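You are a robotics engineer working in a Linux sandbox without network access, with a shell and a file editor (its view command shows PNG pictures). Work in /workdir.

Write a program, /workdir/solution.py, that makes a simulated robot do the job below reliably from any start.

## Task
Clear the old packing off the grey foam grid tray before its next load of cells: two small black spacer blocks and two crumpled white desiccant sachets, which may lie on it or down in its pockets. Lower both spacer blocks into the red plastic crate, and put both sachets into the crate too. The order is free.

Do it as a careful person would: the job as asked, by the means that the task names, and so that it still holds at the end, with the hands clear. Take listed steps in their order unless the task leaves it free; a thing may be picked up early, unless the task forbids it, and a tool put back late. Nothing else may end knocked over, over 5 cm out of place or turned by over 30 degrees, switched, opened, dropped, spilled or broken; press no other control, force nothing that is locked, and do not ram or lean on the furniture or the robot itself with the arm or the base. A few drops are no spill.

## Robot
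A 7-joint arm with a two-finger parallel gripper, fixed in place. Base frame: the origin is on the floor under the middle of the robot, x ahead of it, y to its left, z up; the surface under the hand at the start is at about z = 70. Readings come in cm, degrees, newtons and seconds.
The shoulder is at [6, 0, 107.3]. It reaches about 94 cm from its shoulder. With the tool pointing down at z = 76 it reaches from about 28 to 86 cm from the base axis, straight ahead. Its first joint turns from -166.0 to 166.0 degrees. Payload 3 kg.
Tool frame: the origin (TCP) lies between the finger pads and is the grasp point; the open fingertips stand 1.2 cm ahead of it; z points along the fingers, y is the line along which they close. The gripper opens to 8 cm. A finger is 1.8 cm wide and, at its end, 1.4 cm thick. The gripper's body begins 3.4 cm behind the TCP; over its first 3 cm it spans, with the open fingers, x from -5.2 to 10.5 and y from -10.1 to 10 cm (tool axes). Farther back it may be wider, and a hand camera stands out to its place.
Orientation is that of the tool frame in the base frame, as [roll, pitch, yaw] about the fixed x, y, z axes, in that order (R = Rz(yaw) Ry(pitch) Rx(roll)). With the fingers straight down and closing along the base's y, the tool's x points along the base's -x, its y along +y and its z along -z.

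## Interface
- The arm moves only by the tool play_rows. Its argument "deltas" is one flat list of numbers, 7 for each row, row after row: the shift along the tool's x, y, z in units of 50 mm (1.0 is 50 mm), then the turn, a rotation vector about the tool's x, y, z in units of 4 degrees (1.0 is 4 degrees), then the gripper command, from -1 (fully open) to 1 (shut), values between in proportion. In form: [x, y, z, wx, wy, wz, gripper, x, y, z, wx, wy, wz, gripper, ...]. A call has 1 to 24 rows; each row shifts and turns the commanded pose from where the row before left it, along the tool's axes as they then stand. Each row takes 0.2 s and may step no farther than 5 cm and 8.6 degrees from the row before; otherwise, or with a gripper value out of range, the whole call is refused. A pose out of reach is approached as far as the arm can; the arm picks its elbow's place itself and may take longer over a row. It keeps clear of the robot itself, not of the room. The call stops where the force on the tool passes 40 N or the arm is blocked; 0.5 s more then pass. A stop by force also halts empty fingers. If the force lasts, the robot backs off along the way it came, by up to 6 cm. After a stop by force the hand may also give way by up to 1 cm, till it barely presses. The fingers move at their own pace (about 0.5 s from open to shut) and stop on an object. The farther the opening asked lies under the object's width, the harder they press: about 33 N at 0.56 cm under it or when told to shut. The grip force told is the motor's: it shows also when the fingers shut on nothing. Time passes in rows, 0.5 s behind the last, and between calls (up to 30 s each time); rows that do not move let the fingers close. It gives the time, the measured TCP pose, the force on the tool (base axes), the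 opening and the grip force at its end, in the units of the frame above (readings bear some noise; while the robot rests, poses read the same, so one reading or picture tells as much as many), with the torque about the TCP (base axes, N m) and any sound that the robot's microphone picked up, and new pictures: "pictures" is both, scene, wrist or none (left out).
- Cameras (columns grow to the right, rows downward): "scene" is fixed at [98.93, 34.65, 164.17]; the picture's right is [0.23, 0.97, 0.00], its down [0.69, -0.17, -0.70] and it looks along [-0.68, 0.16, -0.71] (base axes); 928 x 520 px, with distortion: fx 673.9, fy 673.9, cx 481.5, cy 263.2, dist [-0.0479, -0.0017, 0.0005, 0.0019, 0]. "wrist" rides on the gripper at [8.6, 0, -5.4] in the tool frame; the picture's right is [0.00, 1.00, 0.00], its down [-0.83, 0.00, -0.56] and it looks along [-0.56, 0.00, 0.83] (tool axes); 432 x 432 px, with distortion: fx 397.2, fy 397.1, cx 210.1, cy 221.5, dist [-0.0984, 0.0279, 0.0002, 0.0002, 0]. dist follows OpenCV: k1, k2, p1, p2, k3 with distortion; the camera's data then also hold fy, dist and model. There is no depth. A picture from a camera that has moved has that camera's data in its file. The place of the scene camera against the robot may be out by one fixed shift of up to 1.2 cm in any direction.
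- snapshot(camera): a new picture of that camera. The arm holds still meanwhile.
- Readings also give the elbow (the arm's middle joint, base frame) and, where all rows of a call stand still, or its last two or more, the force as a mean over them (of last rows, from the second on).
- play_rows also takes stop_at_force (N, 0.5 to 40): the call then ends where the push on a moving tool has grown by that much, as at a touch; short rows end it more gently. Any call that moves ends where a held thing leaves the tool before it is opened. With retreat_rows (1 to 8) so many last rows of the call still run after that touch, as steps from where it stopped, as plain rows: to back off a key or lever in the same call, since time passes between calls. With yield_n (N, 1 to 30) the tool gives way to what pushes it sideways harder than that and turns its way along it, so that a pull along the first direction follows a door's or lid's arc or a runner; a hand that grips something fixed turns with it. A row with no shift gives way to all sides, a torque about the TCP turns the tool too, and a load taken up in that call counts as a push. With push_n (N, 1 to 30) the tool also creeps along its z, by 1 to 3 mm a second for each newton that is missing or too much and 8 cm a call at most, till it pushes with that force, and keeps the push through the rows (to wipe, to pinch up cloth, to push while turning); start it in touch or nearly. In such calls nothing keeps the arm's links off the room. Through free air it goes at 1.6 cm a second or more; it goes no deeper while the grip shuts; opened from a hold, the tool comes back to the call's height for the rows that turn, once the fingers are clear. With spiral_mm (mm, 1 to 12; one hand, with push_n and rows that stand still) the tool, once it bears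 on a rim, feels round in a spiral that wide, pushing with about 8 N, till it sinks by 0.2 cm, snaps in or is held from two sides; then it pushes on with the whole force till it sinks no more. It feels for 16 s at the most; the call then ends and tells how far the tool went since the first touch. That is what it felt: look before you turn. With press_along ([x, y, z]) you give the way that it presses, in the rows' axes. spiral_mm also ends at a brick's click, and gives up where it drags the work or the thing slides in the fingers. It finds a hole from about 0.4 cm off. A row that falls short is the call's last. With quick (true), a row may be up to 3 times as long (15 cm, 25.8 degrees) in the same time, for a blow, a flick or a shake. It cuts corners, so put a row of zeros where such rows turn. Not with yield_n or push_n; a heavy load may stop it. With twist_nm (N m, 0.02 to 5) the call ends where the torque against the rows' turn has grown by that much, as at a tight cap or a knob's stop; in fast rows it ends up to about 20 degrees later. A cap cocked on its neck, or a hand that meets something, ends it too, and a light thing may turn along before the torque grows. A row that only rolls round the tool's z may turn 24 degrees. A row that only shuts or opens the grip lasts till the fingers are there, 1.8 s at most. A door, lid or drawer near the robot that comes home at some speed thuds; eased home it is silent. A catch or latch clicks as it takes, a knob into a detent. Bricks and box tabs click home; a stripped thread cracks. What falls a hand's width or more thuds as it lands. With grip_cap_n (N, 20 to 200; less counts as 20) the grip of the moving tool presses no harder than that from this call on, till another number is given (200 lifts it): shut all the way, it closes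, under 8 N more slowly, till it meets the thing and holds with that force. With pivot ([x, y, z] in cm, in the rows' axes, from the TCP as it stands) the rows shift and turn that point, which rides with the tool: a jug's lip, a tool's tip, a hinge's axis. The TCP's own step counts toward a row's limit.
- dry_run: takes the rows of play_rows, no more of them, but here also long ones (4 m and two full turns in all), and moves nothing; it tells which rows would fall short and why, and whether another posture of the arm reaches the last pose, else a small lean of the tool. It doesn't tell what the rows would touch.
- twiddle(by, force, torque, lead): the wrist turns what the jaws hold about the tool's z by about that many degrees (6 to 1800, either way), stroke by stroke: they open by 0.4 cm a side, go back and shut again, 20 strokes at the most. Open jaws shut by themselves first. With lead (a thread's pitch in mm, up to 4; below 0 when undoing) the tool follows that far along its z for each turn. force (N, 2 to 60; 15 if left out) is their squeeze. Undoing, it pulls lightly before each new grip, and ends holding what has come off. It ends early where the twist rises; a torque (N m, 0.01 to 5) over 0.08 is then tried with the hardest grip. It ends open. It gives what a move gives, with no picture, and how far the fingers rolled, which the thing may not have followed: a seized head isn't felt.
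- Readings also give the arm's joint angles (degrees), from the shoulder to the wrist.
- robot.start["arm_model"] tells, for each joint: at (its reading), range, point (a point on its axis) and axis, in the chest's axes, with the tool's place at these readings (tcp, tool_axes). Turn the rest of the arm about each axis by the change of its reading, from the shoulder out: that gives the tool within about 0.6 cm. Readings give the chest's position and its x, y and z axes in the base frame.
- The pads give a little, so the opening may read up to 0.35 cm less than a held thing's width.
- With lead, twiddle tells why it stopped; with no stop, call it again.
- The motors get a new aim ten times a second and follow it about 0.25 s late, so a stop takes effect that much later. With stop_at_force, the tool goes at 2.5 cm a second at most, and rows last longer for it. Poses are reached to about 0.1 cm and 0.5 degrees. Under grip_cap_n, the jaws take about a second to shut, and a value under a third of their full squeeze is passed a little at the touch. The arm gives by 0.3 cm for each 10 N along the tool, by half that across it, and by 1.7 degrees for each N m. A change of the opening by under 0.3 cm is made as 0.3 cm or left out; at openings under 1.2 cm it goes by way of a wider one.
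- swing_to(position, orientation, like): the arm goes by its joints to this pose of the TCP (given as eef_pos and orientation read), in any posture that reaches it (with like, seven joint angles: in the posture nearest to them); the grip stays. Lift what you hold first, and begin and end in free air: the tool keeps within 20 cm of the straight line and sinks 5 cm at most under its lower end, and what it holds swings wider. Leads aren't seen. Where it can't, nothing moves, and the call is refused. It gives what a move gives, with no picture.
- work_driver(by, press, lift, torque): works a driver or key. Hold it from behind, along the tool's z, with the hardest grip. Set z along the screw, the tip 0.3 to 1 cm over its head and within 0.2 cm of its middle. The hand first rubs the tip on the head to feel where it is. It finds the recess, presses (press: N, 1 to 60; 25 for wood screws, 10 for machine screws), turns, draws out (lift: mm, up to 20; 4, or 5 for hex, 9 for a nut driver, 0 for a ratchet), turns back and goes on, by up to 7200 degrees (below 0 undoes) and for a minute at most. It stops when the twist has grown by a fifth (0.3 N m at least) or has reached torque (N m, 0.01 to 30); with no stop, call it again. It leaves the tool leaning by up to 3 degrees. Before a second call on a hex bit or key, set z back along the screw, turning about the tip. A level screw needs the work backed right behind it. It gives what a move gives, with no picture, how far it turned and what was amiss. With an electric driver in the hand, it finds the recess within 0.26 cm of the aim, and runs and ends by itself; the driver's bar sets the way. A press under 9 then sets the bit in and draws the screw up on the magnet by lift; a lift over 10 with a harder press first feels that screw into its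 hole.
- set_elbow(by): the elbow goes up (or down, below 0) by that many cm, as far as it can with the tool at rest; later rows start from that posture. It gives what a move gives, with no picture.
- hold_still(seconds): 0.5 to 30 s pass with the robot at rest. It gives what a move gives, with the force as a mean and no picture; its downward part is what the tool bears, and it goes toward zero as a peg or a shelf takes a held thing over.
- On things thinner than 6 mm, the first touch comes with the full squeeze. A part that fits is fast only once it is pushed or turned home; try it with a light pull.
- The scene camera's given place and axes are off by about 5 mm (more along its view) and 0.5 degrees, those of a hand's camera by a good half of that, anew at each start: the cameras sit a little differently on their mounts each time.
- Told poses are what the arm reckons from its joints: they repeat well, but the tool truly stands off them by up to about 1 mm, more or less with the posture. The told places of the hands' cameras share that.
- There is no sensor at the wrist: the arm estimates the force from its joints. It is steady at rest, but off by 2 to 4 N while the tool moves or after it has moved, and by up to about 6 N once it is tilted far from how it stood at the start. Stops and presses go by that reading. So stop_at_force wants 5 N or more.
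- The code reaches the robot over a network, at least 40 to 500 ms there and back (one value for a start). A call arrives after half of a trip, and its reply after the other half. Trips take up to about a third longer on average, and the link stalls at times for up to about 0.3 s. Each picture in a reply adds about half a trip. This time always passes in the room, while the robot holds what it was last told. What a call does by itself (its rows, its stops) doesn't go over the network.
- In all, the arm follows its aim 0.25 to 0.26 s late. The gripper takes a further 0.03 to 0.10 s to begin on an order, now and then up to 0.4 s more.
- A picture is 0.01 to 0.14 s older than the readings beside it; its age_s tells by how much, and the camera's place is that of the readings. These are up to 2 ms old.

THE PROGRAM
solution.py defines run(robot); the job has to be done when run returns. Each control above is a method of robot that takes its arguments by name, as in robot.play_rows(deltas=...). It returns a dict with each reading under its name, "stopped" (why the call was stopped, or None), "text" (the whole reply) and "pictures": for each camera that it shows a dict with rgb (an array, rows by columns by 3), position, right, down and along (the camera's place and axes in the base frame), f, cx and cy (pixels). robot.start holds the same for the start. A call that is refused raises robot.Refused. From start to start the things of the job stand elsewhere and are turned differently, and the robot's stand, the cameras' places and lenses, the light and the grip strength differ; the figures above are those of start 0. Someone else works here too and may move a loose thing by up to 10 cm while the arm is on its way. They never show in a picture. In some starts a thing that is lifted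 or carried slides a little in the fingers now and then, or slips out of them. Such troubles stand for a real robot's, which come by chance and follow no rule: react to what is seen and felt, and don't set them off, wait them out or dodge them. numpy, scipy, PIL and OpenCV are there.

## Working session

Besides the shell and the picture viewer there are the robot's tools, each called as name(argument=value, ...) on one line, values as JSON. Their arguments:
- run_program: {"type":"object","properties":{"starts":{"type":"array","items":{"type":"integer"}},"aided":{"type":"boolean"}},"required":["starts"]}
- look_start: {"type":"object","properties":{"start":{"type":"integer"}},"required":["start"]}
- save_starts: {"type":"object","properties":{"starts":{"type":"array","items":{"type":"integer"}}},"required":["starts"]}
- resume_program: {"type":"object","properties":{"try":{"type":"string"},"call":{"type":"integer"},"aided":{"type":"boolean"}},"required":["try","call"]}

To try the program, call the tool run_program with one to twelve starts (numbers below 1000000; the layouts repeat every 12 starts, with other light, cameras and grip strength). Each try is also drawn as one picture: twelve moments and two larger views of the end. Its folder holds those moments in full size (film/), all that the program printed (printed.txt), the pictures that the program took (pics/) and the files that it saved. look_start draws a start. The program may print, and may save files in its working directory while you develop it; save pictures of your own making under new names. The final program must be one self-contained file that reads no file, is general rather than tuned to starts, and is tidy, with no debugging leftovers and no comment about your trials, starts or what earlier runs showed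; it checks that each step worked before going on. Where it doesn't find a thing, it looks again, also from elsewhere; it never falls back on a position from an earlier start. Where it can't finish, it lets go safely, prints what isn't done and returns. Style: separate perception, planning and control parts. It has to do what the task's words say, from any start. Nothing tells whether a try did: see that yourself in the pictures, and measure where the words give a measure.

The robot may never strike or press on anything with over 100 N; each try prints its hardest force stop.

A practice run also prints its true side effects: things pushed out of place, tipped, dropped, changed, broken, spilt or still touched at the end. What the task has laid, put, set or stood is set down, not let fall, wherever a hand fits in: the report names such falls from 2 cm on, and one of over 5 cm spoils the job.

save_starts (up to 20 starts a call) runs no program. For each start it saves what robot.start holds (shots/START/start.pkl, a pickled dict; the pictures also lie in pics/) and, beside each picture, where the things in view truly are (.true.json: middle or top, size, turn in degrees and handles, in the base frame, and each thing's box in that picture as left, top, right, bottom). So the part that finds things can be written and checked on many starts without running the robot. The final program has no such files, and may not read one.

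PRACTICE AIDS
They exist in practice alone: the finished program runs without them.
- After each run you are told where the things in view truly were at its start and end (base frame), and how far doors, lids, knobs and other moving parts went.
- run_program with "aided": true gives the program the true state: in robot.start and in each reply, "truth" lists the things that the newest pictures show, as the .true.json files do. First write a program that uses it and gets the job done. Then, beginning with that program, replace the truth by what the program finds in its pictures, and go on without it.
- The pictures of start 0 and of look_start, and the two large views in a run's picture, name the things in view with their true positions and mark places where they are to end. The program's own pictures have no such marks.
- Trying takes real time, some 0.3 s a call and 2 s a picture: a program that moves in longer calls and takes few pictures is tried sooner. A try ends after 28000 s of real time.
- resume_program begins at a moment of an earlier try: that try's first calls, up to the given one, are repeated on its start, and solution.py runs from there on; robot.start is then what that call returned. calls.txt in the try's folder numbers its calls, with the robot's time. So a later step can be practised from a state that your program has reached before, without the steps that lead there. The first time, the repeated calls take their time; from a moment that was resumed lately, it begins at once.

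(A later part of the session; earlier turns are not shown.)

```bash
cd /workdir; ls; ls dev dev/parts; wc -l dev/parts/*; cat dev/build.sh
```

```text
__pycache__
dev
pics
runs
shots
solution.py
start0
dev:
aided1.py
aided2.py
bak
build.sh
cal.pkl
collect.py
devwrap.py
ds.py
ed.py
hooktest.py
jt.py
lib.txt
lib2.txt
load.py
m0.png
m1.png
m2.png
mont.py
mw.png
o.png
o1.py
o2.py
parts
rl.py
s2.py
sheet.png
sheet.py
t1.py
t10.py
t11.py
t12.py
t13.py
t14.py
t15.py
t16.py
t17.py
t18.py
t19.py
t2.py
t20.py
t3.py
t4.py
t5.py
t6.py
t7.py
t8.py
t9.py
tr.sh
util.py

dev/parts:
00_head.py
10_view.py
11_tray.py
12_crate.py
13_things.py
14_site.py
20_kin.py
21_plan.py
30_arm.py
31_job.py
  112 dev/parts/00_head.py
  118 dev/parts/10_view.py
  123 dev/parts/11_tray.py
   79 dev/parts/12_crate.py
  209 dev/parts/13_things.py
   94 dev/parts/14_site.py
   71 dev/parts/20_kin.py
  241 dev/parts/21_plan.py
   58 dev/parts/30_arm.py
  343 dev/parts/31_job.py
 1448 total
#!/bin/bash
cd /workdir; cat dev/parts/*.py > solution.py; [ "$1" = final ] || cat dev/devwrap.py >> solution.py; python -m py_compile solution.py && wc -l solution.py
```

```bash
cd /workdir; cat dev/parts/00_head.py dev/parts/10_view.py dev/parts/11_tray.py dev/parts/12_crate.py
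```

```text
"""Clear two spacer blocks and two desiccant sachets off a foam grid tray into a red crate.

Lengths are in cm and angles in degrees, in the robot's base frame. A pose is an array
[x, y, z, azimuth, lean, roll]: with the fingers down, the azimuth is the bearing of the tool's -x,
a positive lean tips the fingers toward that bearing, and the roll turns them about it.
"""
from dataclasses import dataclass, field, replace

import cv2
import numpy as np
from scipy import ndimage, optimize
from scipy.spatial import ConvexHull, KDTree
from scipy.spatial.transform import Rotation

# Sizes of the parts. The tray's u runs across its pockets and its v along them.
POCKET = np.array([7.8, 18.0])
POCKET_MOUTH = np.array([8.1, 18.3])
POCKET_PITCH = np.array([12.46, 20.85])
POCKET_DEPTH = 5.7
CRATE_OUTER = np.array([30.0, 40.0])
CRATE_INNER = np.array([26.2, 36.2])
CRATE_HEIGHT = 17.0
CRATE_FLOOR = 1.2
BLOCK = (3.5, 7.0, 2.7)
SACHET_LENGTH = 11.5
SLOT_DEPTH = 2.2
ROBOT_RADIUS = 24.0
TABLE_HEIGHT = 70.0
TRAY_THICKNESS = 10.0
WANTED = {"block": 2, "sachet": 2}

# The hand, in the tool's axes.
FULL_OPENING = 8.0
FINGER_TIP = 1.2
FINGER_HALF_WIDTH = 0.9
CAMERA_PLACE = np.array([8.6, 0.0, -5.4])
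CAMERA_SLANT = 34.3
TOOL_DOWN = np.diag([-1.0, 1.0, -1.0])
UP = np.array([0.0, 0.0, 1.0, 0.0, 0.0, 0.0])


# ======================================================================================== geometry

def wrap(angle, period=360.0):
    return (angle + period / 2) % period - period / 2


def heading(angle):
    return np.stack([np.cos(np.radians(angle)), np.sin(np.radians(angle))], axis=-1)


def bearing(vector):
    return np.degrees(np.arctan2(vector[..., 1], vector[..., 0]))


def at_height(xy, z):
    xy = np.asarray(xy, float)
    return np.concatenate([xy, np.broadcast_to(z, xy.shape[:-1])[..., None]], axis=-1)


def combinations(*values):
    """Every combination of the given values, one to a row."""
    return np.stack(np.meshgrid(*values, indexing="ij"), axis=-1).reshape(-1, len(values)).astype(float)


def tool_axes(pose):
    angles = np.asarray(pose, float)[..., 3:] * [1, -1, 1]
    return Rotation.from_euler("ZYX", angles, degrees=True).as_matrix() @ TOOL_DOWN


def pose_with(tool_point, place, angles):
    """The pose or poses with these angles that bring a point of the tool to a place."""
    place, angles = np.broadcast_arrays(np.asarray(place, float), np.asarray(angles, float))
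    pose = np.concatenate([place, angles], axis=-1)
    pose[..., :3] -= np.einsum("...ij,...j->...i", tool_axes(pose), np.asarray(tool_point, float))
    return pose


def distance(first, second):
    """Distance in the plan."""
    return np.linalg.norm(np.asarray(first)[..., :2] - np.asarray(second)[..., :2], axis=-1)


@dataclass(frozen=True, eq=False)
class Frame:
    """A level frame: its origin in the plan and the bearing of its first axis."""
    centre: np.ndarray
    yaw: float

    def local(self, points):
        return (np.asarray(points)[..., :2] - self.centre) @ heading(np.array([self.yaw, self.yaw + 90])).T

    def world(self, uv):
        return self.centre + np.asarray(uv) @ heading(np.array([self.yaw, self.yaw + 90]))


def reading_to_pose(reply, near_azimuth):
    axes = Rotation.from_euler("xyz", reply["orientation"], degrees=True).as_matrix()
    azimuth, pitch, roll = Rotation.from_matrix(axes @ TOOL_DOWN).as_euler("ZYX", degrees=True)
    return np.array([*reply["eef_pos"], near_azimuth + wrap(azimuth - near_azimuth), -pitch, roll])


def subdivide(waypoints, step, turn):
    """Poses through the waypoints, no more than a step and a turn apart."""
    path = [np.asarray(waypoints[0], float)]
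    for goal in waypoints[1:]:
        change = goal - path[-1]
        count = int(np.ceil(max(np.linalg.norm(change[:3]) / step, np.linalg.norm(change[3:]) / turn, 1e-6)))
        path.extend(np.linspace(path[-1], goal, count + 1)[1:])


# ====================================================================================== perception

@dataclass(eq=False)
class View:
    """A picture and the camera that took it; the columns of axes are right, down and along."""
    rgb: np.ndarray
    position: np.ndarray
    axes: np.ndarray
    lens: tuple

    @classmethod
    def of(cls, picture):
        axes = np.column_stack([picture[name] for name in ("right", "down", "along")])
        lens = (picture["f"], picture.get("fy", picture["f"]), picture["cx"], picture["cy"],
                *picture.get("dist", np.zeros(5)))
        return cls(np.asarray(picture["rgb"]), np.asarray(picture["position"], float), axes, lens)

    def remounted(self, error):
        """The view with a mounting error put right: a shift and a rotation vector in camera axes."""
        turn = Rotation.from_rotvec(error[3:], degrees=True).as_matrix()
        return replace(self, position=self.position + self.axes @ error[:3], axes=self.axes @ turn)

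    def project(self, points):
        fx, fy, cx, cy, k1, k2, p1, p2, k3 = self.lens
        local = (points - self.position) @ self.axes
        x, y = np.moveaxis(np.clip(local[..., :2] / np.maximum(local[..., 2:], 1e-3), -1.2, 1.2), -1, 0)
        r2 = x * x + y * y
        radial = 1 + r2 * (k1 + r2 * (k2 + r2 * k3))
        return np.stack([fx * (x * radial + 2 * p1 * x * y + p2 * (r2 + 2 * x * x)) + cx,
                         fy * (y * radial + 2 * p2 * x * y + p1 * (r2 + 2 * y * y)) + cy], axis=-1)

    def on_level(self, pixels, z):
        """Where the rays through these pixels meet a level."""
        fx, fy, cx, cy, *distortion = self.lens
        matrix = np.array([[fx, 0, cx], [0, fy, cy], [0, 0, 1.0]])
        flat = cv2.undistortPoints(np.asarray(pixels, float).reshape(-1, 1, 2), matrix, np.array(distortion))
        rays = at_height(flat[:, 0], 1.0) @ self.axes.T
        return self.position + rays * ((z - self.position[2]) / rays[:, 2])[:, None]

    def sample(self, points, image=None):
        """The picture's values at a two-dimensional array of points."""
        pixels = self.project(points).astype(np.float32)
        image = self.rgb if image is None else image
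        return cv2.remap(image, pixels, None, cv2.INTER_LINEAR, borderMode=cv2.BORDER_REPLICATE)

    def shows(self, points, border=3):
        """Which points fall inside the picture and clear of the open fingers."""
        column, row = np.moveaxis(self.project(points), -1, 0)
        height, width = self.rgb.shape[:2]
        inside = (column > border) & (column < width - border) & (row > border) & (row < height - border)
        local = (points - self.position) @ self.axes
        fingers = (np.abs(local[..., 0]) > 0.30 * local[..., 2]) & (local[..., 1] > 0.235 * local[..., 2])
        return inside & ~fingers

    def grey(self, blur=0.6):
        return cv2.GaussianBlur(self.rgb.astype(np.float32).mean(axis=2), (0, 0), blur)

    def brightness(self):
        """The level of the picture's well lit parts."""
        return float(np.percentile(self.rgb[::4, ::4].mean(axis=2), 85))


@dataclass(eq=False)
class Cloud:
    """Points measured by stereo, laid out as the picture of a rectified view, and the two views taken."""
    points: np.ndarray
    valid: np.ndarray
    rectified: View
    views: tuple

    @property
    def colours(self):
        return self.rectified.rgb

    def contradicts(self, points):
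        """The share of these points along whose rays another height was measured."""
        column, row = np.clip(np.round(self.rectified.project(points)), 0, np.array(self.valid.shape[::-1]) - 1).astype(int).T
        return np.mean(self.valid[row, column] & (np.abs(self.points[row, column, 2] - points[:, 2]) > 1.2))


def likeness(first, second, window=(7, 7)):
    """The correlation of two pictures around each pixel, kept low where they are plain."""
    def covariance(a, b):
        return cv2.blur(a * b, window) - cv2.blur(a, window) * cv2.blur(b, window)

    first, second = first.astype(float), second.astype(float)
    return covariance(first, second) / np.sqrt((covariance(first, first) + 1) * (covariance(second, second) + 1))


def stereo(left, right, nearest=13.0):
    """The cloud from two views a small step apart along the picture's rows."""
    base = right.position - left.position
    across = base / np.linalg.norm(base)
    down = np.cross(left.axes[:, 2], across)
    down /= np.linalg.norm(down)
    focal, (height, width) = left.lens[0], left.rgb.shape[:2]
    reach = focal * np.linalg.norm(base)
    span = 16 * int(np.ceil(reach / nearest / 16))
    column, row = np.meshgrid(np.arange(-span, width) - width / 2, np.arange(height) - height / 2)
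    rays = (column[..., None] * across + row[..., None] * down) / focal + np.cross(across, down)
    first, second = (view.sample(view.position + rays, cv2.GaussianBlur(view.rgb, (0, 0), 0.6)) for view in (left, right))
    matcher = cv2.StereoSGBM_create(0, span, 5, P1=300, P2=2400, disp12MaxDiff=1, preFilterCap=31,
                                    uniquenessRatio=8, speckleWindowSize=120, speckleRange=1,
                                    mode=cv2.STEREO_SGBM_MODE_HH)
    gain = 1.0
    for _ in range(2):
        disparity = matcher.compute(first, cv2.convertScaleAbs(second, alpha=gain))[:, span:] / 16.0
        points = left.position + rays[:, span:] * (reach / np.maximum(disparity, 1.0))[..., None]
        greys = [view.sample(points, view.grey()) + 1 for view in (left, right)]
        valid = (disparity > 1) & (points[..., 2] > TABLE_HEIGHT - 10) & left.shows(points) & right.shows(points)
        valid &= likeness(*greys) > 0.35
        if valid.any():
            gain = float(np.median((greys[0] / greys[1])[valid]))
    rectified = View(first[:, span:].astype(np.float32), left.position, np.column_stack([across, down, np.cross(across, down)]),
                     (focal, focal, width / 2, height / 2, *np.zeros(5)))
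    return Cloud(points, valid, rectified, (left, right))


@dataclass(frozen=True, eq=False)
class Tray(Frame):
    """The grid of pockets, centred on one of them, and the height of the foam's top."""
    top: float

    def pocket_index(self, points):
        return np.round(self.local(points) / POCKET_PITCH)

    def pocket_offset(self, points):
        return wrap(self.local(points), POCKET_PITCH)

    def in_pocket(self, points, margin=0.0):
        return np.all(np.abs(self.pocket_offset(points)) < POCKET / 2 - margin, axis=-1)

    def height(self, points, margin=0.0):
        return self.top - POCKET_DEPTH * self.in_pocket(points, margin)


def find_tray(cloud):
    """The tray from the two levels and the period of its pockets, or None."""
    points = cloud.points[cloud.valid & ~is_red(cloud.colours)][::7]
    levels = TABLE_HEIGHT + TRAY_THICKNESS + np.arange(-5.0, 5.0, 0.1)
    counts = [np.sum(np.abs(points[:, 2] - level) < 0.4) for level in levels]
    top = points[np.abs(points[:, 2] - levels[np.argmax(counts)]) < 0.8]
    if len(top) < 500:
        return None
    level = float(np.median(top[:, 2]))
    floor = points[np.abs(points[:, 2] - level + POCKET_DEPTH) < 0.8]
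    if len(floor) < 200:
        return None

    def candidate(yaw):
        frame = Frame(floor[:, :2].mean(axis=0), yaw)
        waves = [np.exp(2j * np.pi * frame.local(part) / POCKET_PITCH).mean(axis=0) for part in (floor, top)]
        return Tray(frame.world(np.angle(waves[0] - waves[1]) / (2 * np.pi) * POCKET_PITCH), yaw, level)

    def agreement(tray):
        return tray.in_pocket(floor).mean() - tray.in_pocket(top).mean()

    tray = max((candidate(yaw) for yaw in np.arange(-90.0, 90.0, 1.5)), key=agreement)
    tray = max((Tray(tray.world(step[:2]), tray.yaw + step[2], level)
                for step in combinations(np.arange(-1.5, 1.6, 0.3), np.arange(-2, 2.1, 0.4), (-1.5, 0, 1.5))),
               key=agreement)
    return tray if agreement(tray) > 0.6 else None


def find_rims(tray, views, around):
    """Points on the pockets' rims around a place, as rows of x, y and the tray's axis that crosses the rim."""
    offsets = np.arange(-1.4, 1.41, 0.05)
    home, rims = tray.pocket_index(around), []
    for view in views:
        shade = np.log(view.grey() + 8)
        for *index, axis, side, part in combinations(range(-2, 3), range(-1, 2), (0, 1), (-1, 1), (-0.22, 0.22)):
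            normal = np.eye(2)[int(axis)] * side
            tangent = np.abs(normal[::-1]) * POCKET
            middle = (home + index) * POCKET_PITCH + normal * POCKET_MOUTH / 2 + tangent * part
            run = np.linspace(-0.2, 0.2, 24)[:, None, None] * tangent
            points = at_height(tray.world(middle + run + offsets[:, None] * normal), tray.top)
            if view.shows(points).all():
                slope = np.median(ndimage.gaussian_filter1d(view.sample(points, shade), 1.5, order=1), axis=0)
                peak = 10 + np.argmax(slope[10:-10])
                if slope[peak] > 0.012:
                    rims.append([*points[:, peak, :2].mean(axis=0), axis])
    return np.reshape(rims, (-1, 3))


def fit_tray(tray, rims):
    """The tray laid more exactly on points of its pockets' rims."""
    if len(rims) < 8:
        return tray
    anchor = tray.pocket_index(rims.mean(axis=0)) * POCKET_PITCH

    def moved(step):
        return Tray(tray.world(anchor + step[:2]), tray.yaw + step[2], tray.top)

    def misfit(step):
        gaps = np.abs(moved(step).pocket_offset(rims)) - POCKET_MOUTH / 2
        return np.r_[np.where(rims[:, 2] == 0, gaps[:, 0], gaps[:, 1]), 0.05 * step]

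    step = np.zeros(3)
    for scale in (0.5, 0.15):
        step = optimize.least_squares(misfit, step, loss="cauchy", f_scale=scale).x
    return moved(step)


def calibrate(views, tray, around):
    """The hand camera's mounting error and the tray's height, from the foam's speckle seen from several sides."""
    cell, half, search = 0.06, 22, 28
    ticks = np.arange(-14, 14, cell)
    plan = at_height(tray.world(tray.local(around) + np.stack(np.meshgrid(ticks, ticks), axis=-1)), tray.top)
    flats = [view.sample(plan, view.grey()) for view in views]
    flats = [flat - cv2.GaussianBlur(flat, (0, 0), 6) for flat in flats]
    usable = [ndimage.minimum_filter(view.shows(plan) & ~tray.in_pocket(plan, -0.1), 2 * half + 1) for view in views]
    edge, matches = half + search, [[] for _ in views]
    for row, column in combinations(*[range(edge, len(ticks) - edge, 14)] * 2).astype(int):
        patch = flats[0][row - half:row + half + 1, column - half:column + half + 1]
        for k in range(1, len(views)):
            if usable[0][row, column] and usable[k][row, column]:
                window = flats[k][row - edge:row + edge + 1, column - edge:column + edge + 1]
                scores = cv2.matchTemplate(window, patch, cv2.TM_CCOEFF_NORMED)
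                if scores.max() > 0.5:
                    weights = np.maximum(scores - 0.9 * scores.max(), 0)
                    shift = (np.array(ndimage.center_of_mass(weights))[::-1] - search) * cell
                    twin = at_height(tray.world(tray.local(plan[row, column]) + shift), tray.top)
                    matches[k].append([views[0].project(plan[row, column]), views[k].project(twin)])
    pairs = [(view, np.array(pixels)) for view, pixels in zip(views, matches) if len(pixels) >= 8]
    if len(pairs) < 2:
        return None

    def misfit(unknown):
        error, top = unknown[:6], tray.top + unknown[6]
        gaps = [views[0].remounted(error).on_level(pixels[:, 0], top) - view.remounted(error).on_level(pixels[:, 1], top)
                for view, pixels in pairs]
        return np.r_[np.vstack(gaps)[:, :2].ravel(), 0.15 * unknown]

    unknown = np.zeros(7)
    for scale in (0.5, 0.05):
        unknown = optimize.least_squares(misfit, unknown, loss="soft_l1", f_scale=scale, diff_step=None).x
    if np.median(np.abs(misfit(unknown))) > 0.1:
        return None
    return unknown[:6], tray.top + unknown[6]


@dataclass(frozen=True, eq=False)
class Crate(Frame):
    """The crate, with its short side along the first axis, and the height that it stands at."""
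    base: float

    @property
    def floor(self):
        return self.base + CRATE_FLOOR

    @property
    def rim(self):
        return self.base + CRATE_HEIGHT

    def covers(self, points, margin=0.0):
        return np.all(np.abs(self.local(points)) < CRATE_OUTER / 2 + margin, axis=-1)

    def holds(self, points, margin=0.0):
        return np.all(np.abs(self.local(points)) < CRATE_INNER / 2 - margin, axis=-1)

    def outside(self, points, eye):
        """How far points on the rim's level lie outside the crate's outline as seen from the eye."""
        corners = combinations((-0.5, 0.5), (-0.5, 0.5))
        foot = self.world(corners * (CRATE_OUTER - 2.0))
        foot = eye[:2] + (foot - eye[:2]) * (eye[2] - self.rim) / (eye[2] - self.base)
        sides = ConvexHull(np.vstack([self.world(corners * CRATE_OUTER), foot])).equations
        return (points[:, :2] @ sides[:, :2].T + sides[:, 2]).max(axis=1)


def is_red(colours):
    red, green, blue = np.moveaxis(np.asarray(colours, np.float32), -1, 0)
    return (red > 1.65 * green + 4) & (red > 1.5 * blue + 4) & (green < 1.6 * blue + 6)


def red_outline(view):
    """The pixels on the convex outline of the largest red patch, or None."""
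    mask = is_red(cv2.GaussianBlur(view.rgb, (0, 0), 0.8))
    labels, count = ndimage.label(ndimage.binary_opening(mask, iterations=1), np.ones((3, 3)))
    sizes = np.bincount(labels.ravel())[1:]
    if count == 0 or sizes.max() < 1500:
        return None
    contour = max(cv2.findContours(np.uint8(labels == 1 + sizes.argmax()), cv2.RETR_EXTERNAL, cv2.CHAIN_APPROX_NONE)[0], key=len)
    pixels = contour[::3, 0].astype(float)
    sides = ConvexHull(contour[:, 0]).equations
    on_hull = (pixels @ sides[:, :2].T + sides[:, 2]).max(axis=1) > -4
    inside = np.all((pixels > 3) & (pixels < np.array(mask.shape[::-1]) - 4), axis=1)
    return pixels[on_hull & inside]


def fit_crate(views, base, guess=None, in_hand=True):
    """The crate whose outline matches the red in the views, or None."""
    seen = []
    for view in views:
        pixels = red_outline(view)
        if pixels is not None and len(pixels) > 10 and view.position[2] > base + CRATE_HEIGHT + 5:
            points = view.on_level(pixels, base + CRATE_HEIGHT)
            seen.append((points[view.shows(points)] if in_hand else points, view.position))
    if sum(len(points) for points, _ in seen) < 40:
        return None
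    if guess is None:
        middle = seen[0][0][:, :2]
        starts = [np.r_[(middle.min(axis=0) + middle.max(axis=0)) / 2, yaw] for yaw in range(-90, 90, 20)]
    else:
        starts = [np.r_[guess.centre, guess.yaw]]

    def misfit(unknown, start):
        crate = Crate(unknown[:2], unknown[2], base)
        return np.concatenate([crate.outside(points, eye) for points, eye in seen] + [0.1 * (unknown - start)])

    fits = []
    for start in starts:
        unknown = start
        for scale in (2.0, 0.3):
            fit = optimize.least_squares(misfit, unknown, args=(start,), loss="cauchy", f_scale=scale)
            unknown = fit.x
        fits.append(fit)
    best = min(fits, key=lambda fit: fit.cost)
    return Crate(best.x[:2], best.x[2], base) if np.mean(np.abs(best.fun) < 1.0) > 0.5 else None
```

```bash
cd /workdir; cat dev/parts/13_things.py dev/parts/14_site.py
```

```text
@dataclass(frozen=True, eq=False)
class Block(Frame):
    """A block at rest: its size along the frame's axes and upward, and the level under it."""
    size: tuple
    base: float
    score: float = 0.0
    kind = "block"

    @property
    def top(self):
        return self.base + self.size[2]

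    @property
    def points(self):
        ticks = [np.linspace(-side / 2, side / 2, int(side / 0.25) + 1) for side in self.size[:2]]
        return at_height(self.world(combinations(*ticks)), self.top)

    def underside(self, points):
        return at_height(points[:, :2], self.base)

    def still_shown(self, view, tray):
        match = sharpen_block([view], tray, self)
        return match.score > 0.6 and distance(match.centre, self.centre) < 0.5


@dataclass(frozen=True, eq=False)
class Sachet(Frame):
    """A sachet: its long direction, the points seen on it, their colours and the ground under its middle."""
    points: np.ndarray
    colours: np.ndarray
    ground: float
    kind = "sachet"

    @property
    def top(self):
        return float(np.percentile(self.points[:, 2], 99))

    @property
    def base(self):
        """The lowest that its hidden underside can be, as it may stand in a slot."""
        return max(self.top - SACHET_LENGTH, self.ground - SLOT_DEPTH)

    def underside(self, points):
        """The hidden side under some of its points, taken to bulge where the seen side does."""
        return at_height(points[:, :2], np.minimum(self.base + 0.55 * np.maximum(self.top - points[:, 2], 0), points[:, 2]))

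    def print_match(self, view):
        """How well the print on the side that faces the view lies where it was seen before."""
        near_side = view.shows(self.points) & ((self.points - [*self.centre, self.top - 6]) @ view.axes[:, 2] < 0)
        if near_side.sum() < 100:
            return 1.0
        points, before = self.points[near_side][:20000], self.colours[near_side][:20000]
        now = view.sample(points[None], cv2.GaussianBlur(view.rgb, (0, 0), 2.0))[0]
        return np.corrcoef(blueness(before), blueness(now))[0, 1]

    def still_shown(self, view, tray):
        return self.print_match(view) > 0.2


def blueness(colours):
    return np.log((colours[:, 2] + 5.0) / (colours[:, 0] + 5.0))


def visible(view, tray, points):
    """Which points the view shows, allowing for the walls of the pockets."""
    rise = (tray.top - points[..., 2:]) / (view.position[2] - points[..., 2:])
    exits = points + (view.position - points) * rise
    over_pocket = tray.in_pocket(exits, -0.1) & np.all(tray.pocket_index(exits) == tray.pocket_index(points), axis=-1)
    return view.shows(points) & ((rise[..., 0] <= 0) | over_pocket)


def outline_scores(views, tray, block, radius, yaws, cell):
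    """For each yaw, the places tried around a block and how much each looks like its top."""
    count = int((radius + 4.5) / cell)
    ticks = cell * np.arange(-count, count + 1)
    grid = np.stack(np.meshgrid(ticks, ticks), axis=-1)
    near = np.linalg.norm(grid, axis=-1) <= radius
    plan = at_height(block.centre + grid, block.top)
    flats = []
    for view in views:
        colours = view.sample(plan, cv2.GaussianBlur(view.rgb.astype(np.float32), (0, 0), 0.7))
        shade = np.log(colours.mean(axis=2) / view.brightness() + 0.06)
        shown = ndimage.minimum_filter(visible(view, tray, plan), 2 * round(0.15 / cell) + 1)
        flats.append(np.dstack([shade, shown, is_red(colours)]).astype(np.float32))

    def average(values, shown, across, along):
        box = tuple(2 * int(length / cell / 2) + 1 for length in (across, along))
        share = cv2.blur(shown, box)
        return cv2.blur(values * shown, box) / np.maximum(share, 1e-3), share

    def edges(shade, shown, width, length):
        slope = ndimage.gaussian_filter1d(average(shade, shown, 0, 1.0)[0], max(0.6, 0.07 / cell), axis=1, order=1)
        strength = np.abs(slope) / cell
        edge, share = average(strength / (strength + 0.25), shown, 0, 0.9 * length)
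        edge = 0.4 + (edge - 0.4) * np.minimum(2 * share, 1)
        shift = round((width / 2 - 0.04) / cell)
        return np.roll(edge, shift, axis=1) * np.roll(edge, -shift, axis=1)

    width, length = block.size[:2]
    for yaw in yaws:
        turn = cv2.getRotationMatrix2D((count, count), float(yaw), 1.0)
        total = 0.0
        for flat in flats:
            shade, shown, red = cv2.split(cv2.warpAffine(flat, turn, flat.shape[:2]))
            mean, share = average(shade, shown, width - 0.9, length - 0.9)
            rough = np.sqrt(np.abs(average(shade * shade, shown, width - 0.9, length - 0.9)[0] - mean * mean))
            outline = np.abs(edges(shade, shown, width, length) * edges(shade.T, shown.T, length, width).T) ** 0.25
            total += (outline - np.maximum(rough - 0.05, 0) - 2 * np.maximum(mean + 0.15, 0)
                      - average(red, shown, width - 0.9, length - 0.9)[0] - np.maximum(0.4 - share, 0))
        yield yaw, Frame(block.centre, yaw).world(grid[near]), total[near] / len(flats)


def sharpen_block(views, tray, block):
    """The best match for a block's top close to where it is thought to be."""
    for cell, radius, turns in ((0.1, 0.5, np.arange(-6, 7, 2.0)), (0.04, 0.2, np.arange(-1.5, 1.6, 0.75))):
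        block = max((replace(block, centre=places[scores.argmax()], yaw=yaw, score=float(scores.max()))
                     for yaw, places, scores in outline_scores(views, tray, block, radius, block.yaw + turns, cell)),
                    key=lambda match: match.score)
    return block


def side_brightness(views, tray, block):
    """How bright the block's visible sides are against the picture; a real block's are nearly black."""
    values = []
    for axis, sign in combinations((0, 1), (-1, 1)):
        normal = np.eye(2)[int(axis)] * sign
        spots = combinations(np.linspace(-0.35, 0.35, 9), np.linspace(0.25, 0.75, 5))
        points = at_height(block.world((normal / 2 + spots[:, :1] * normal[::-1]) * block.size[:2]),
                           block.base + spots[:, 1] * block.size[2])[None]
        for view in views:
            eye = view.position - points.mean(axis=(0, 1))
            if block.local(view.position) @ normal - block.size[int(axis)] / 2 > 0.15 * np.linalg.norm(eye):
                values.extend(view.sample(points, view.grey())[visible(view, tray, points)] / view.brightness())
    return np.percentile(values, 70) if len(values) > 15 else 0.4


def block_candidates(views, tray, guess, radius, rests, count=12):
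    """The places and yaws around a guess that look most like its top, a little apart from each other."""
    rows = [np.zeros((0, 4))]
    for yaw, places, scores in outline_scores(views, tray, guess, radius, range(0, 180, 9), 0.2):
        good = np.flatnonzero(scores > 0.33)
        corners = Frame(np.zeros(2), yaw).world(combinations((-0.5, 0.5), (-0.5, 0.5)) * guess.size[:2])
        good = good[rests(places[good], places[good, None] + corners)]
        rows.append(np.column_stack([at_height(places[good], yaw), scores[good]]))
    rows, peaks = np.vstack(rows), []
    while len(rows) and len(peaks) < count:
        best = rows[rows[:, 3].argmax()]
        peaks.append(replace(guess, centre=best[:2], yaw=best[2], score=best[3]))
        rows = rows[distance(rows, best) > 1.5]
    return peaks


def block_doubt(cloud, tray, block):
    """What speaks against a block: bright sides, another height measured on its top, or standing on end."""
    face = replace(block, size=(block.size[0] - 0.8, block.size[1] - 0.8, block.size[2])).points
    return (0.5 * max(side_brightness(cloud.views, tray, block) - 0.35, 0) + 0.35 * max(cloud.contradicts(face) - 0.2, 0)
            + 0.1 * (block.size[2] == max(BLOCK)))


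def find_blocks(cloud, tray, centre, radius, supports):
    """Blocks around a place. Supports are pairs of a level and a test of where a thing can rest on it."""
    width, length, height = BLOCK
    matches = []
    for base, rests in supports:
        for size in ((width, length, height), (height, length, width), (height, width, length)):
            for peak in block_candidates(cloud.views, tray, Block(centre, 0, size, base), radius, rests):
                if peak.score - block_doubt(cloud, tray, peak) > 0.3:
                    match = sharpen_block(cloud.views, tray, peak)
                    matches.append(replace(match, score=match.score - block_doubt(cloud, tray, match)))
    return [block for block in best_apart(matches, 5.0) if block.score > 0.52]


def best_apart(blocks, spacing):
    kept = []
    for block in sorted(blocks, key=lambda block: -block.score):
        if all(distance(block.centre, other.centre) > spacing for other in kept):
            kept.append(block)
    return kept


def find_sachets(cloud, ground, top):
    """Pale lumps, printed or bright, that stand proud of the ground, a function that gives its height."""
    points, colours = cloud.points[cloud.valid], cloud.colours[cloud.valid]
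    shade = colours.mean(axis=1) / cloud.views[0].brightness()
    raised = (~is_red(colours) & (shade > 0.35) & (points[:, 2] > ground(points) + 0.9) & (points[:, 2] < top + 13.5)
              & (distance(points, [0, 0]) > ROBOT_RADIUS))
    if raised.sum() < 200:
        return []
    points, colours, shade, cell = points[raised], colours[raised], shade[raised], 0.4
    cells = tuple(((points[:, :2] - points[:, :2].min(axis=0)) / cell + 4).astype(int).T)
    counts = np.zeros([index.max() + 5 for index in cells])
    np.add.at(counts, cells, 1)
    solid = ndimage.binary_opening(ndimage.binary_closing(counts >= 3, iterations=2), iterations=2)
    labels, count = ndimage.label(solid)
    sachets = []
    for label in range(1, count + 1):
        mine = ndimage.binary_dilation(labels == label, iterations=2)[cells]
        area = np.sum(labels == label) * cell ** 2
        paleness, flat = np.median(shade[mine]), np.mean(np.abs(points[mine, 2] - top) < 0.5)
        printed = np.ptp(np.percentile(blueness(colours[mine]), (30, 95))) > 0.08
        if 18 < area < 220 and (paleness > 0.55 if printed else paleness > 0.9 and flat < 0.15):
            spread = np.cov(np.argwhere(labels == label).T)
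            frame = Frame(np.zeros(2), float(bearing(np.linalg.eigh(spread)[1][:, 1])))
            middle = np.percentile(frame.local(points[mine]), (2, 98), axis=0).mean(axis=0)
            under = ground(frame.world(middle + combinations((-2.0, 0, 2.0), (-1.2, 1.2)))).min()
            sachets.append(Sachet(frame.world(middle), frame.yaw, points[mine], colours[mine], float(under)))
    return sachets


class Site:
    """What the pictures have shown of the work place so far."""

    def __init__(self):
        self.tray = None
        self.crate = None
        self.rims = np.zeros((0, 3))
        self.things = []
        self.clutter = np.zeros((0, 3))
        self.spots = combinations(*[np.arange(-100.0, 101.0, 4.0)] * 2)
        self.near_foam = np.zeros(len(self.spots), bool)
        self.searched = np.zeros(len(self.spots), bool)

    @property
    def highest(self):
        """The height of the crate's rim, which stands above everything else."""
        return TABLE_HEIGHT + TRAY_THICKNESS + CRATE_HEIGHT if self.crate is None else self.crate.rim

    def ground(self, points, tray_margin=0.0, crate_margin=0.0):
        """The height of the tray and the crate, with their walls thickened by the margins."""
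        if self.tray is None or self.crate is None:
            return np.full(points.shape[:-1], self.highest)
        crate = np.where(self.crate.holds(points, crate_margin), self.crate.floor, self.crate.rim)
        return np.where(self.crate.covers(points, crate_margin), crate, self.tray.height(points, tray_margin))

    def in_sight(self, eyes, places):
        """Whether the crate leaves the line from an eye to a place free."""
        if self.crate is None:
            return np.ones(np.broadcast(eyes, places).shape[:-1], bool)
        line = places + np.linspace(0, 1, 60).reshape(-1, 1, 1) * (eyes - places)
        return ~np.any(self.crate.covers(line) & ~self.crate.holds(line) & (line[..., 2] < self.crate.rim), axis=0)

    def loose(self):
        return [thing for thing in self.things if not self.crate.holds(thing.centre)]

    def stored(self, kind):
        return [thing for thing in self.things if thing.kind == kind and self.crate.holds(thing.centre)]

    def supports(self):
        """The levels that a block can rest on, each with a test of its middle and its corners."""
        tray, crate = self.tray, self.crate
        return [(tray.top - POCKET_DEPTH, lambda middle, corners: tray.in_pocket(middle, 1.0)
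                 & tray.in_pocket(corners, -0.4).all(axis=1) & ~crate.covers(middle)),
                (tray.top, lambda middle, corners: ~tray.in_pocket(middle, 0.3) & ~crate.covers(corners, -1.5).any(axis=1)),
                (crate.floor, lambda middle, corners: crate.holds(corners, -1.0).all(axis=1))]

    def refine_tray(self, views, around):
        """Fit the tray to all the rims seen so far, with those in these views."""
        rims = find_rims(self.tray, views, around)
        self.rims = np.vstack([self.rims, rims[~self.crate.covers(rims, 4.0)]])
        self.tray = fit_tray(self.tray, self.rims)

    def take_in(self, cloud, target, radius):
        """Bring the things, the clutter and the searched ground around a place up to date with a cloud."""
        def examined(places):
            places = at_height(np.reshape(places, (-1, 2)), self.tray.top + 2.0)
            seen = [view.shows(places, border=30) & self.in_sight(view.position, places) for view in cloud.views]
            return np.all(seen, axis=0) & (distance(places, target) < radius)

        if not self.crate.covers(target):
            self.refine_tray(cloud.views, target)
        blocks = find_blocks(cloud, self.tray, target[:2], radius, self.supports())
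        sachets = find_sachets(cloud, lambda points: self.ground(points, 0.6, 0.6), self.tray.top)
        things = [thing for thing in blocks + sachets if examined(thing.centre)[0]]
        for thing in [old for old in self.things if not examined(old.centre)[0]] + self.stored("block") + sachets:
            if not any(other.kind == thing.kind and distance(other.centre, thing.centre) < 6.0 for other in things):
                things.append(thing)
        self.things = things

        points = cloud.points[cloud.valid]
        foam = points[np.abs(points[:, 2] - self.tray.top) < 0.5][::20]
        self.near_foam |= KDTree(foam[:, :2]).query(self.spots, k=[5])[0][:, 0] < 10.0
        self.searched |= examined(self.spots) | (distance(self.spots, target) < 6.0)

        points = points[(points[:, 2] > self.tray.top + 1.5) & ~self.crate.covers(points, 3.0)]
        cells, counts = np.unique(np.round(points), axis=0, return_counts=True)
        clutter = np.vstack([self.clutter[~examined(self.clutter[:, :2])], cells[counts > 20]])
        for thing in self.things:
            clutter = clutter[distance(clutter, thing.centre) > 9.0]
        self.clutter = clutter

    def forget_search(self, place, radius):
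        self.searched &= distance(self.spots, place) > radius

    def next_place(self, around, shoulder):
        """Where to look so as to cover the most unsearched ground near a place, or None."""
        spots = self.spots[self.near_foam & ~self.searched & ~self.crate.covers(self.spots)
                           & (np.abs(distance(self.spots, shoulder) - 56.0) < 32.0)]
        if len(spots) == 0:
            return None
        gains = np.maximum(1 - (distance(spots[:, None], spots) / 20.0) ** 2, 0) @ np.exp(-distance(spots, around) / 20.0)
        return at_height(spots[gains.argmax()], self.tray.top)
```

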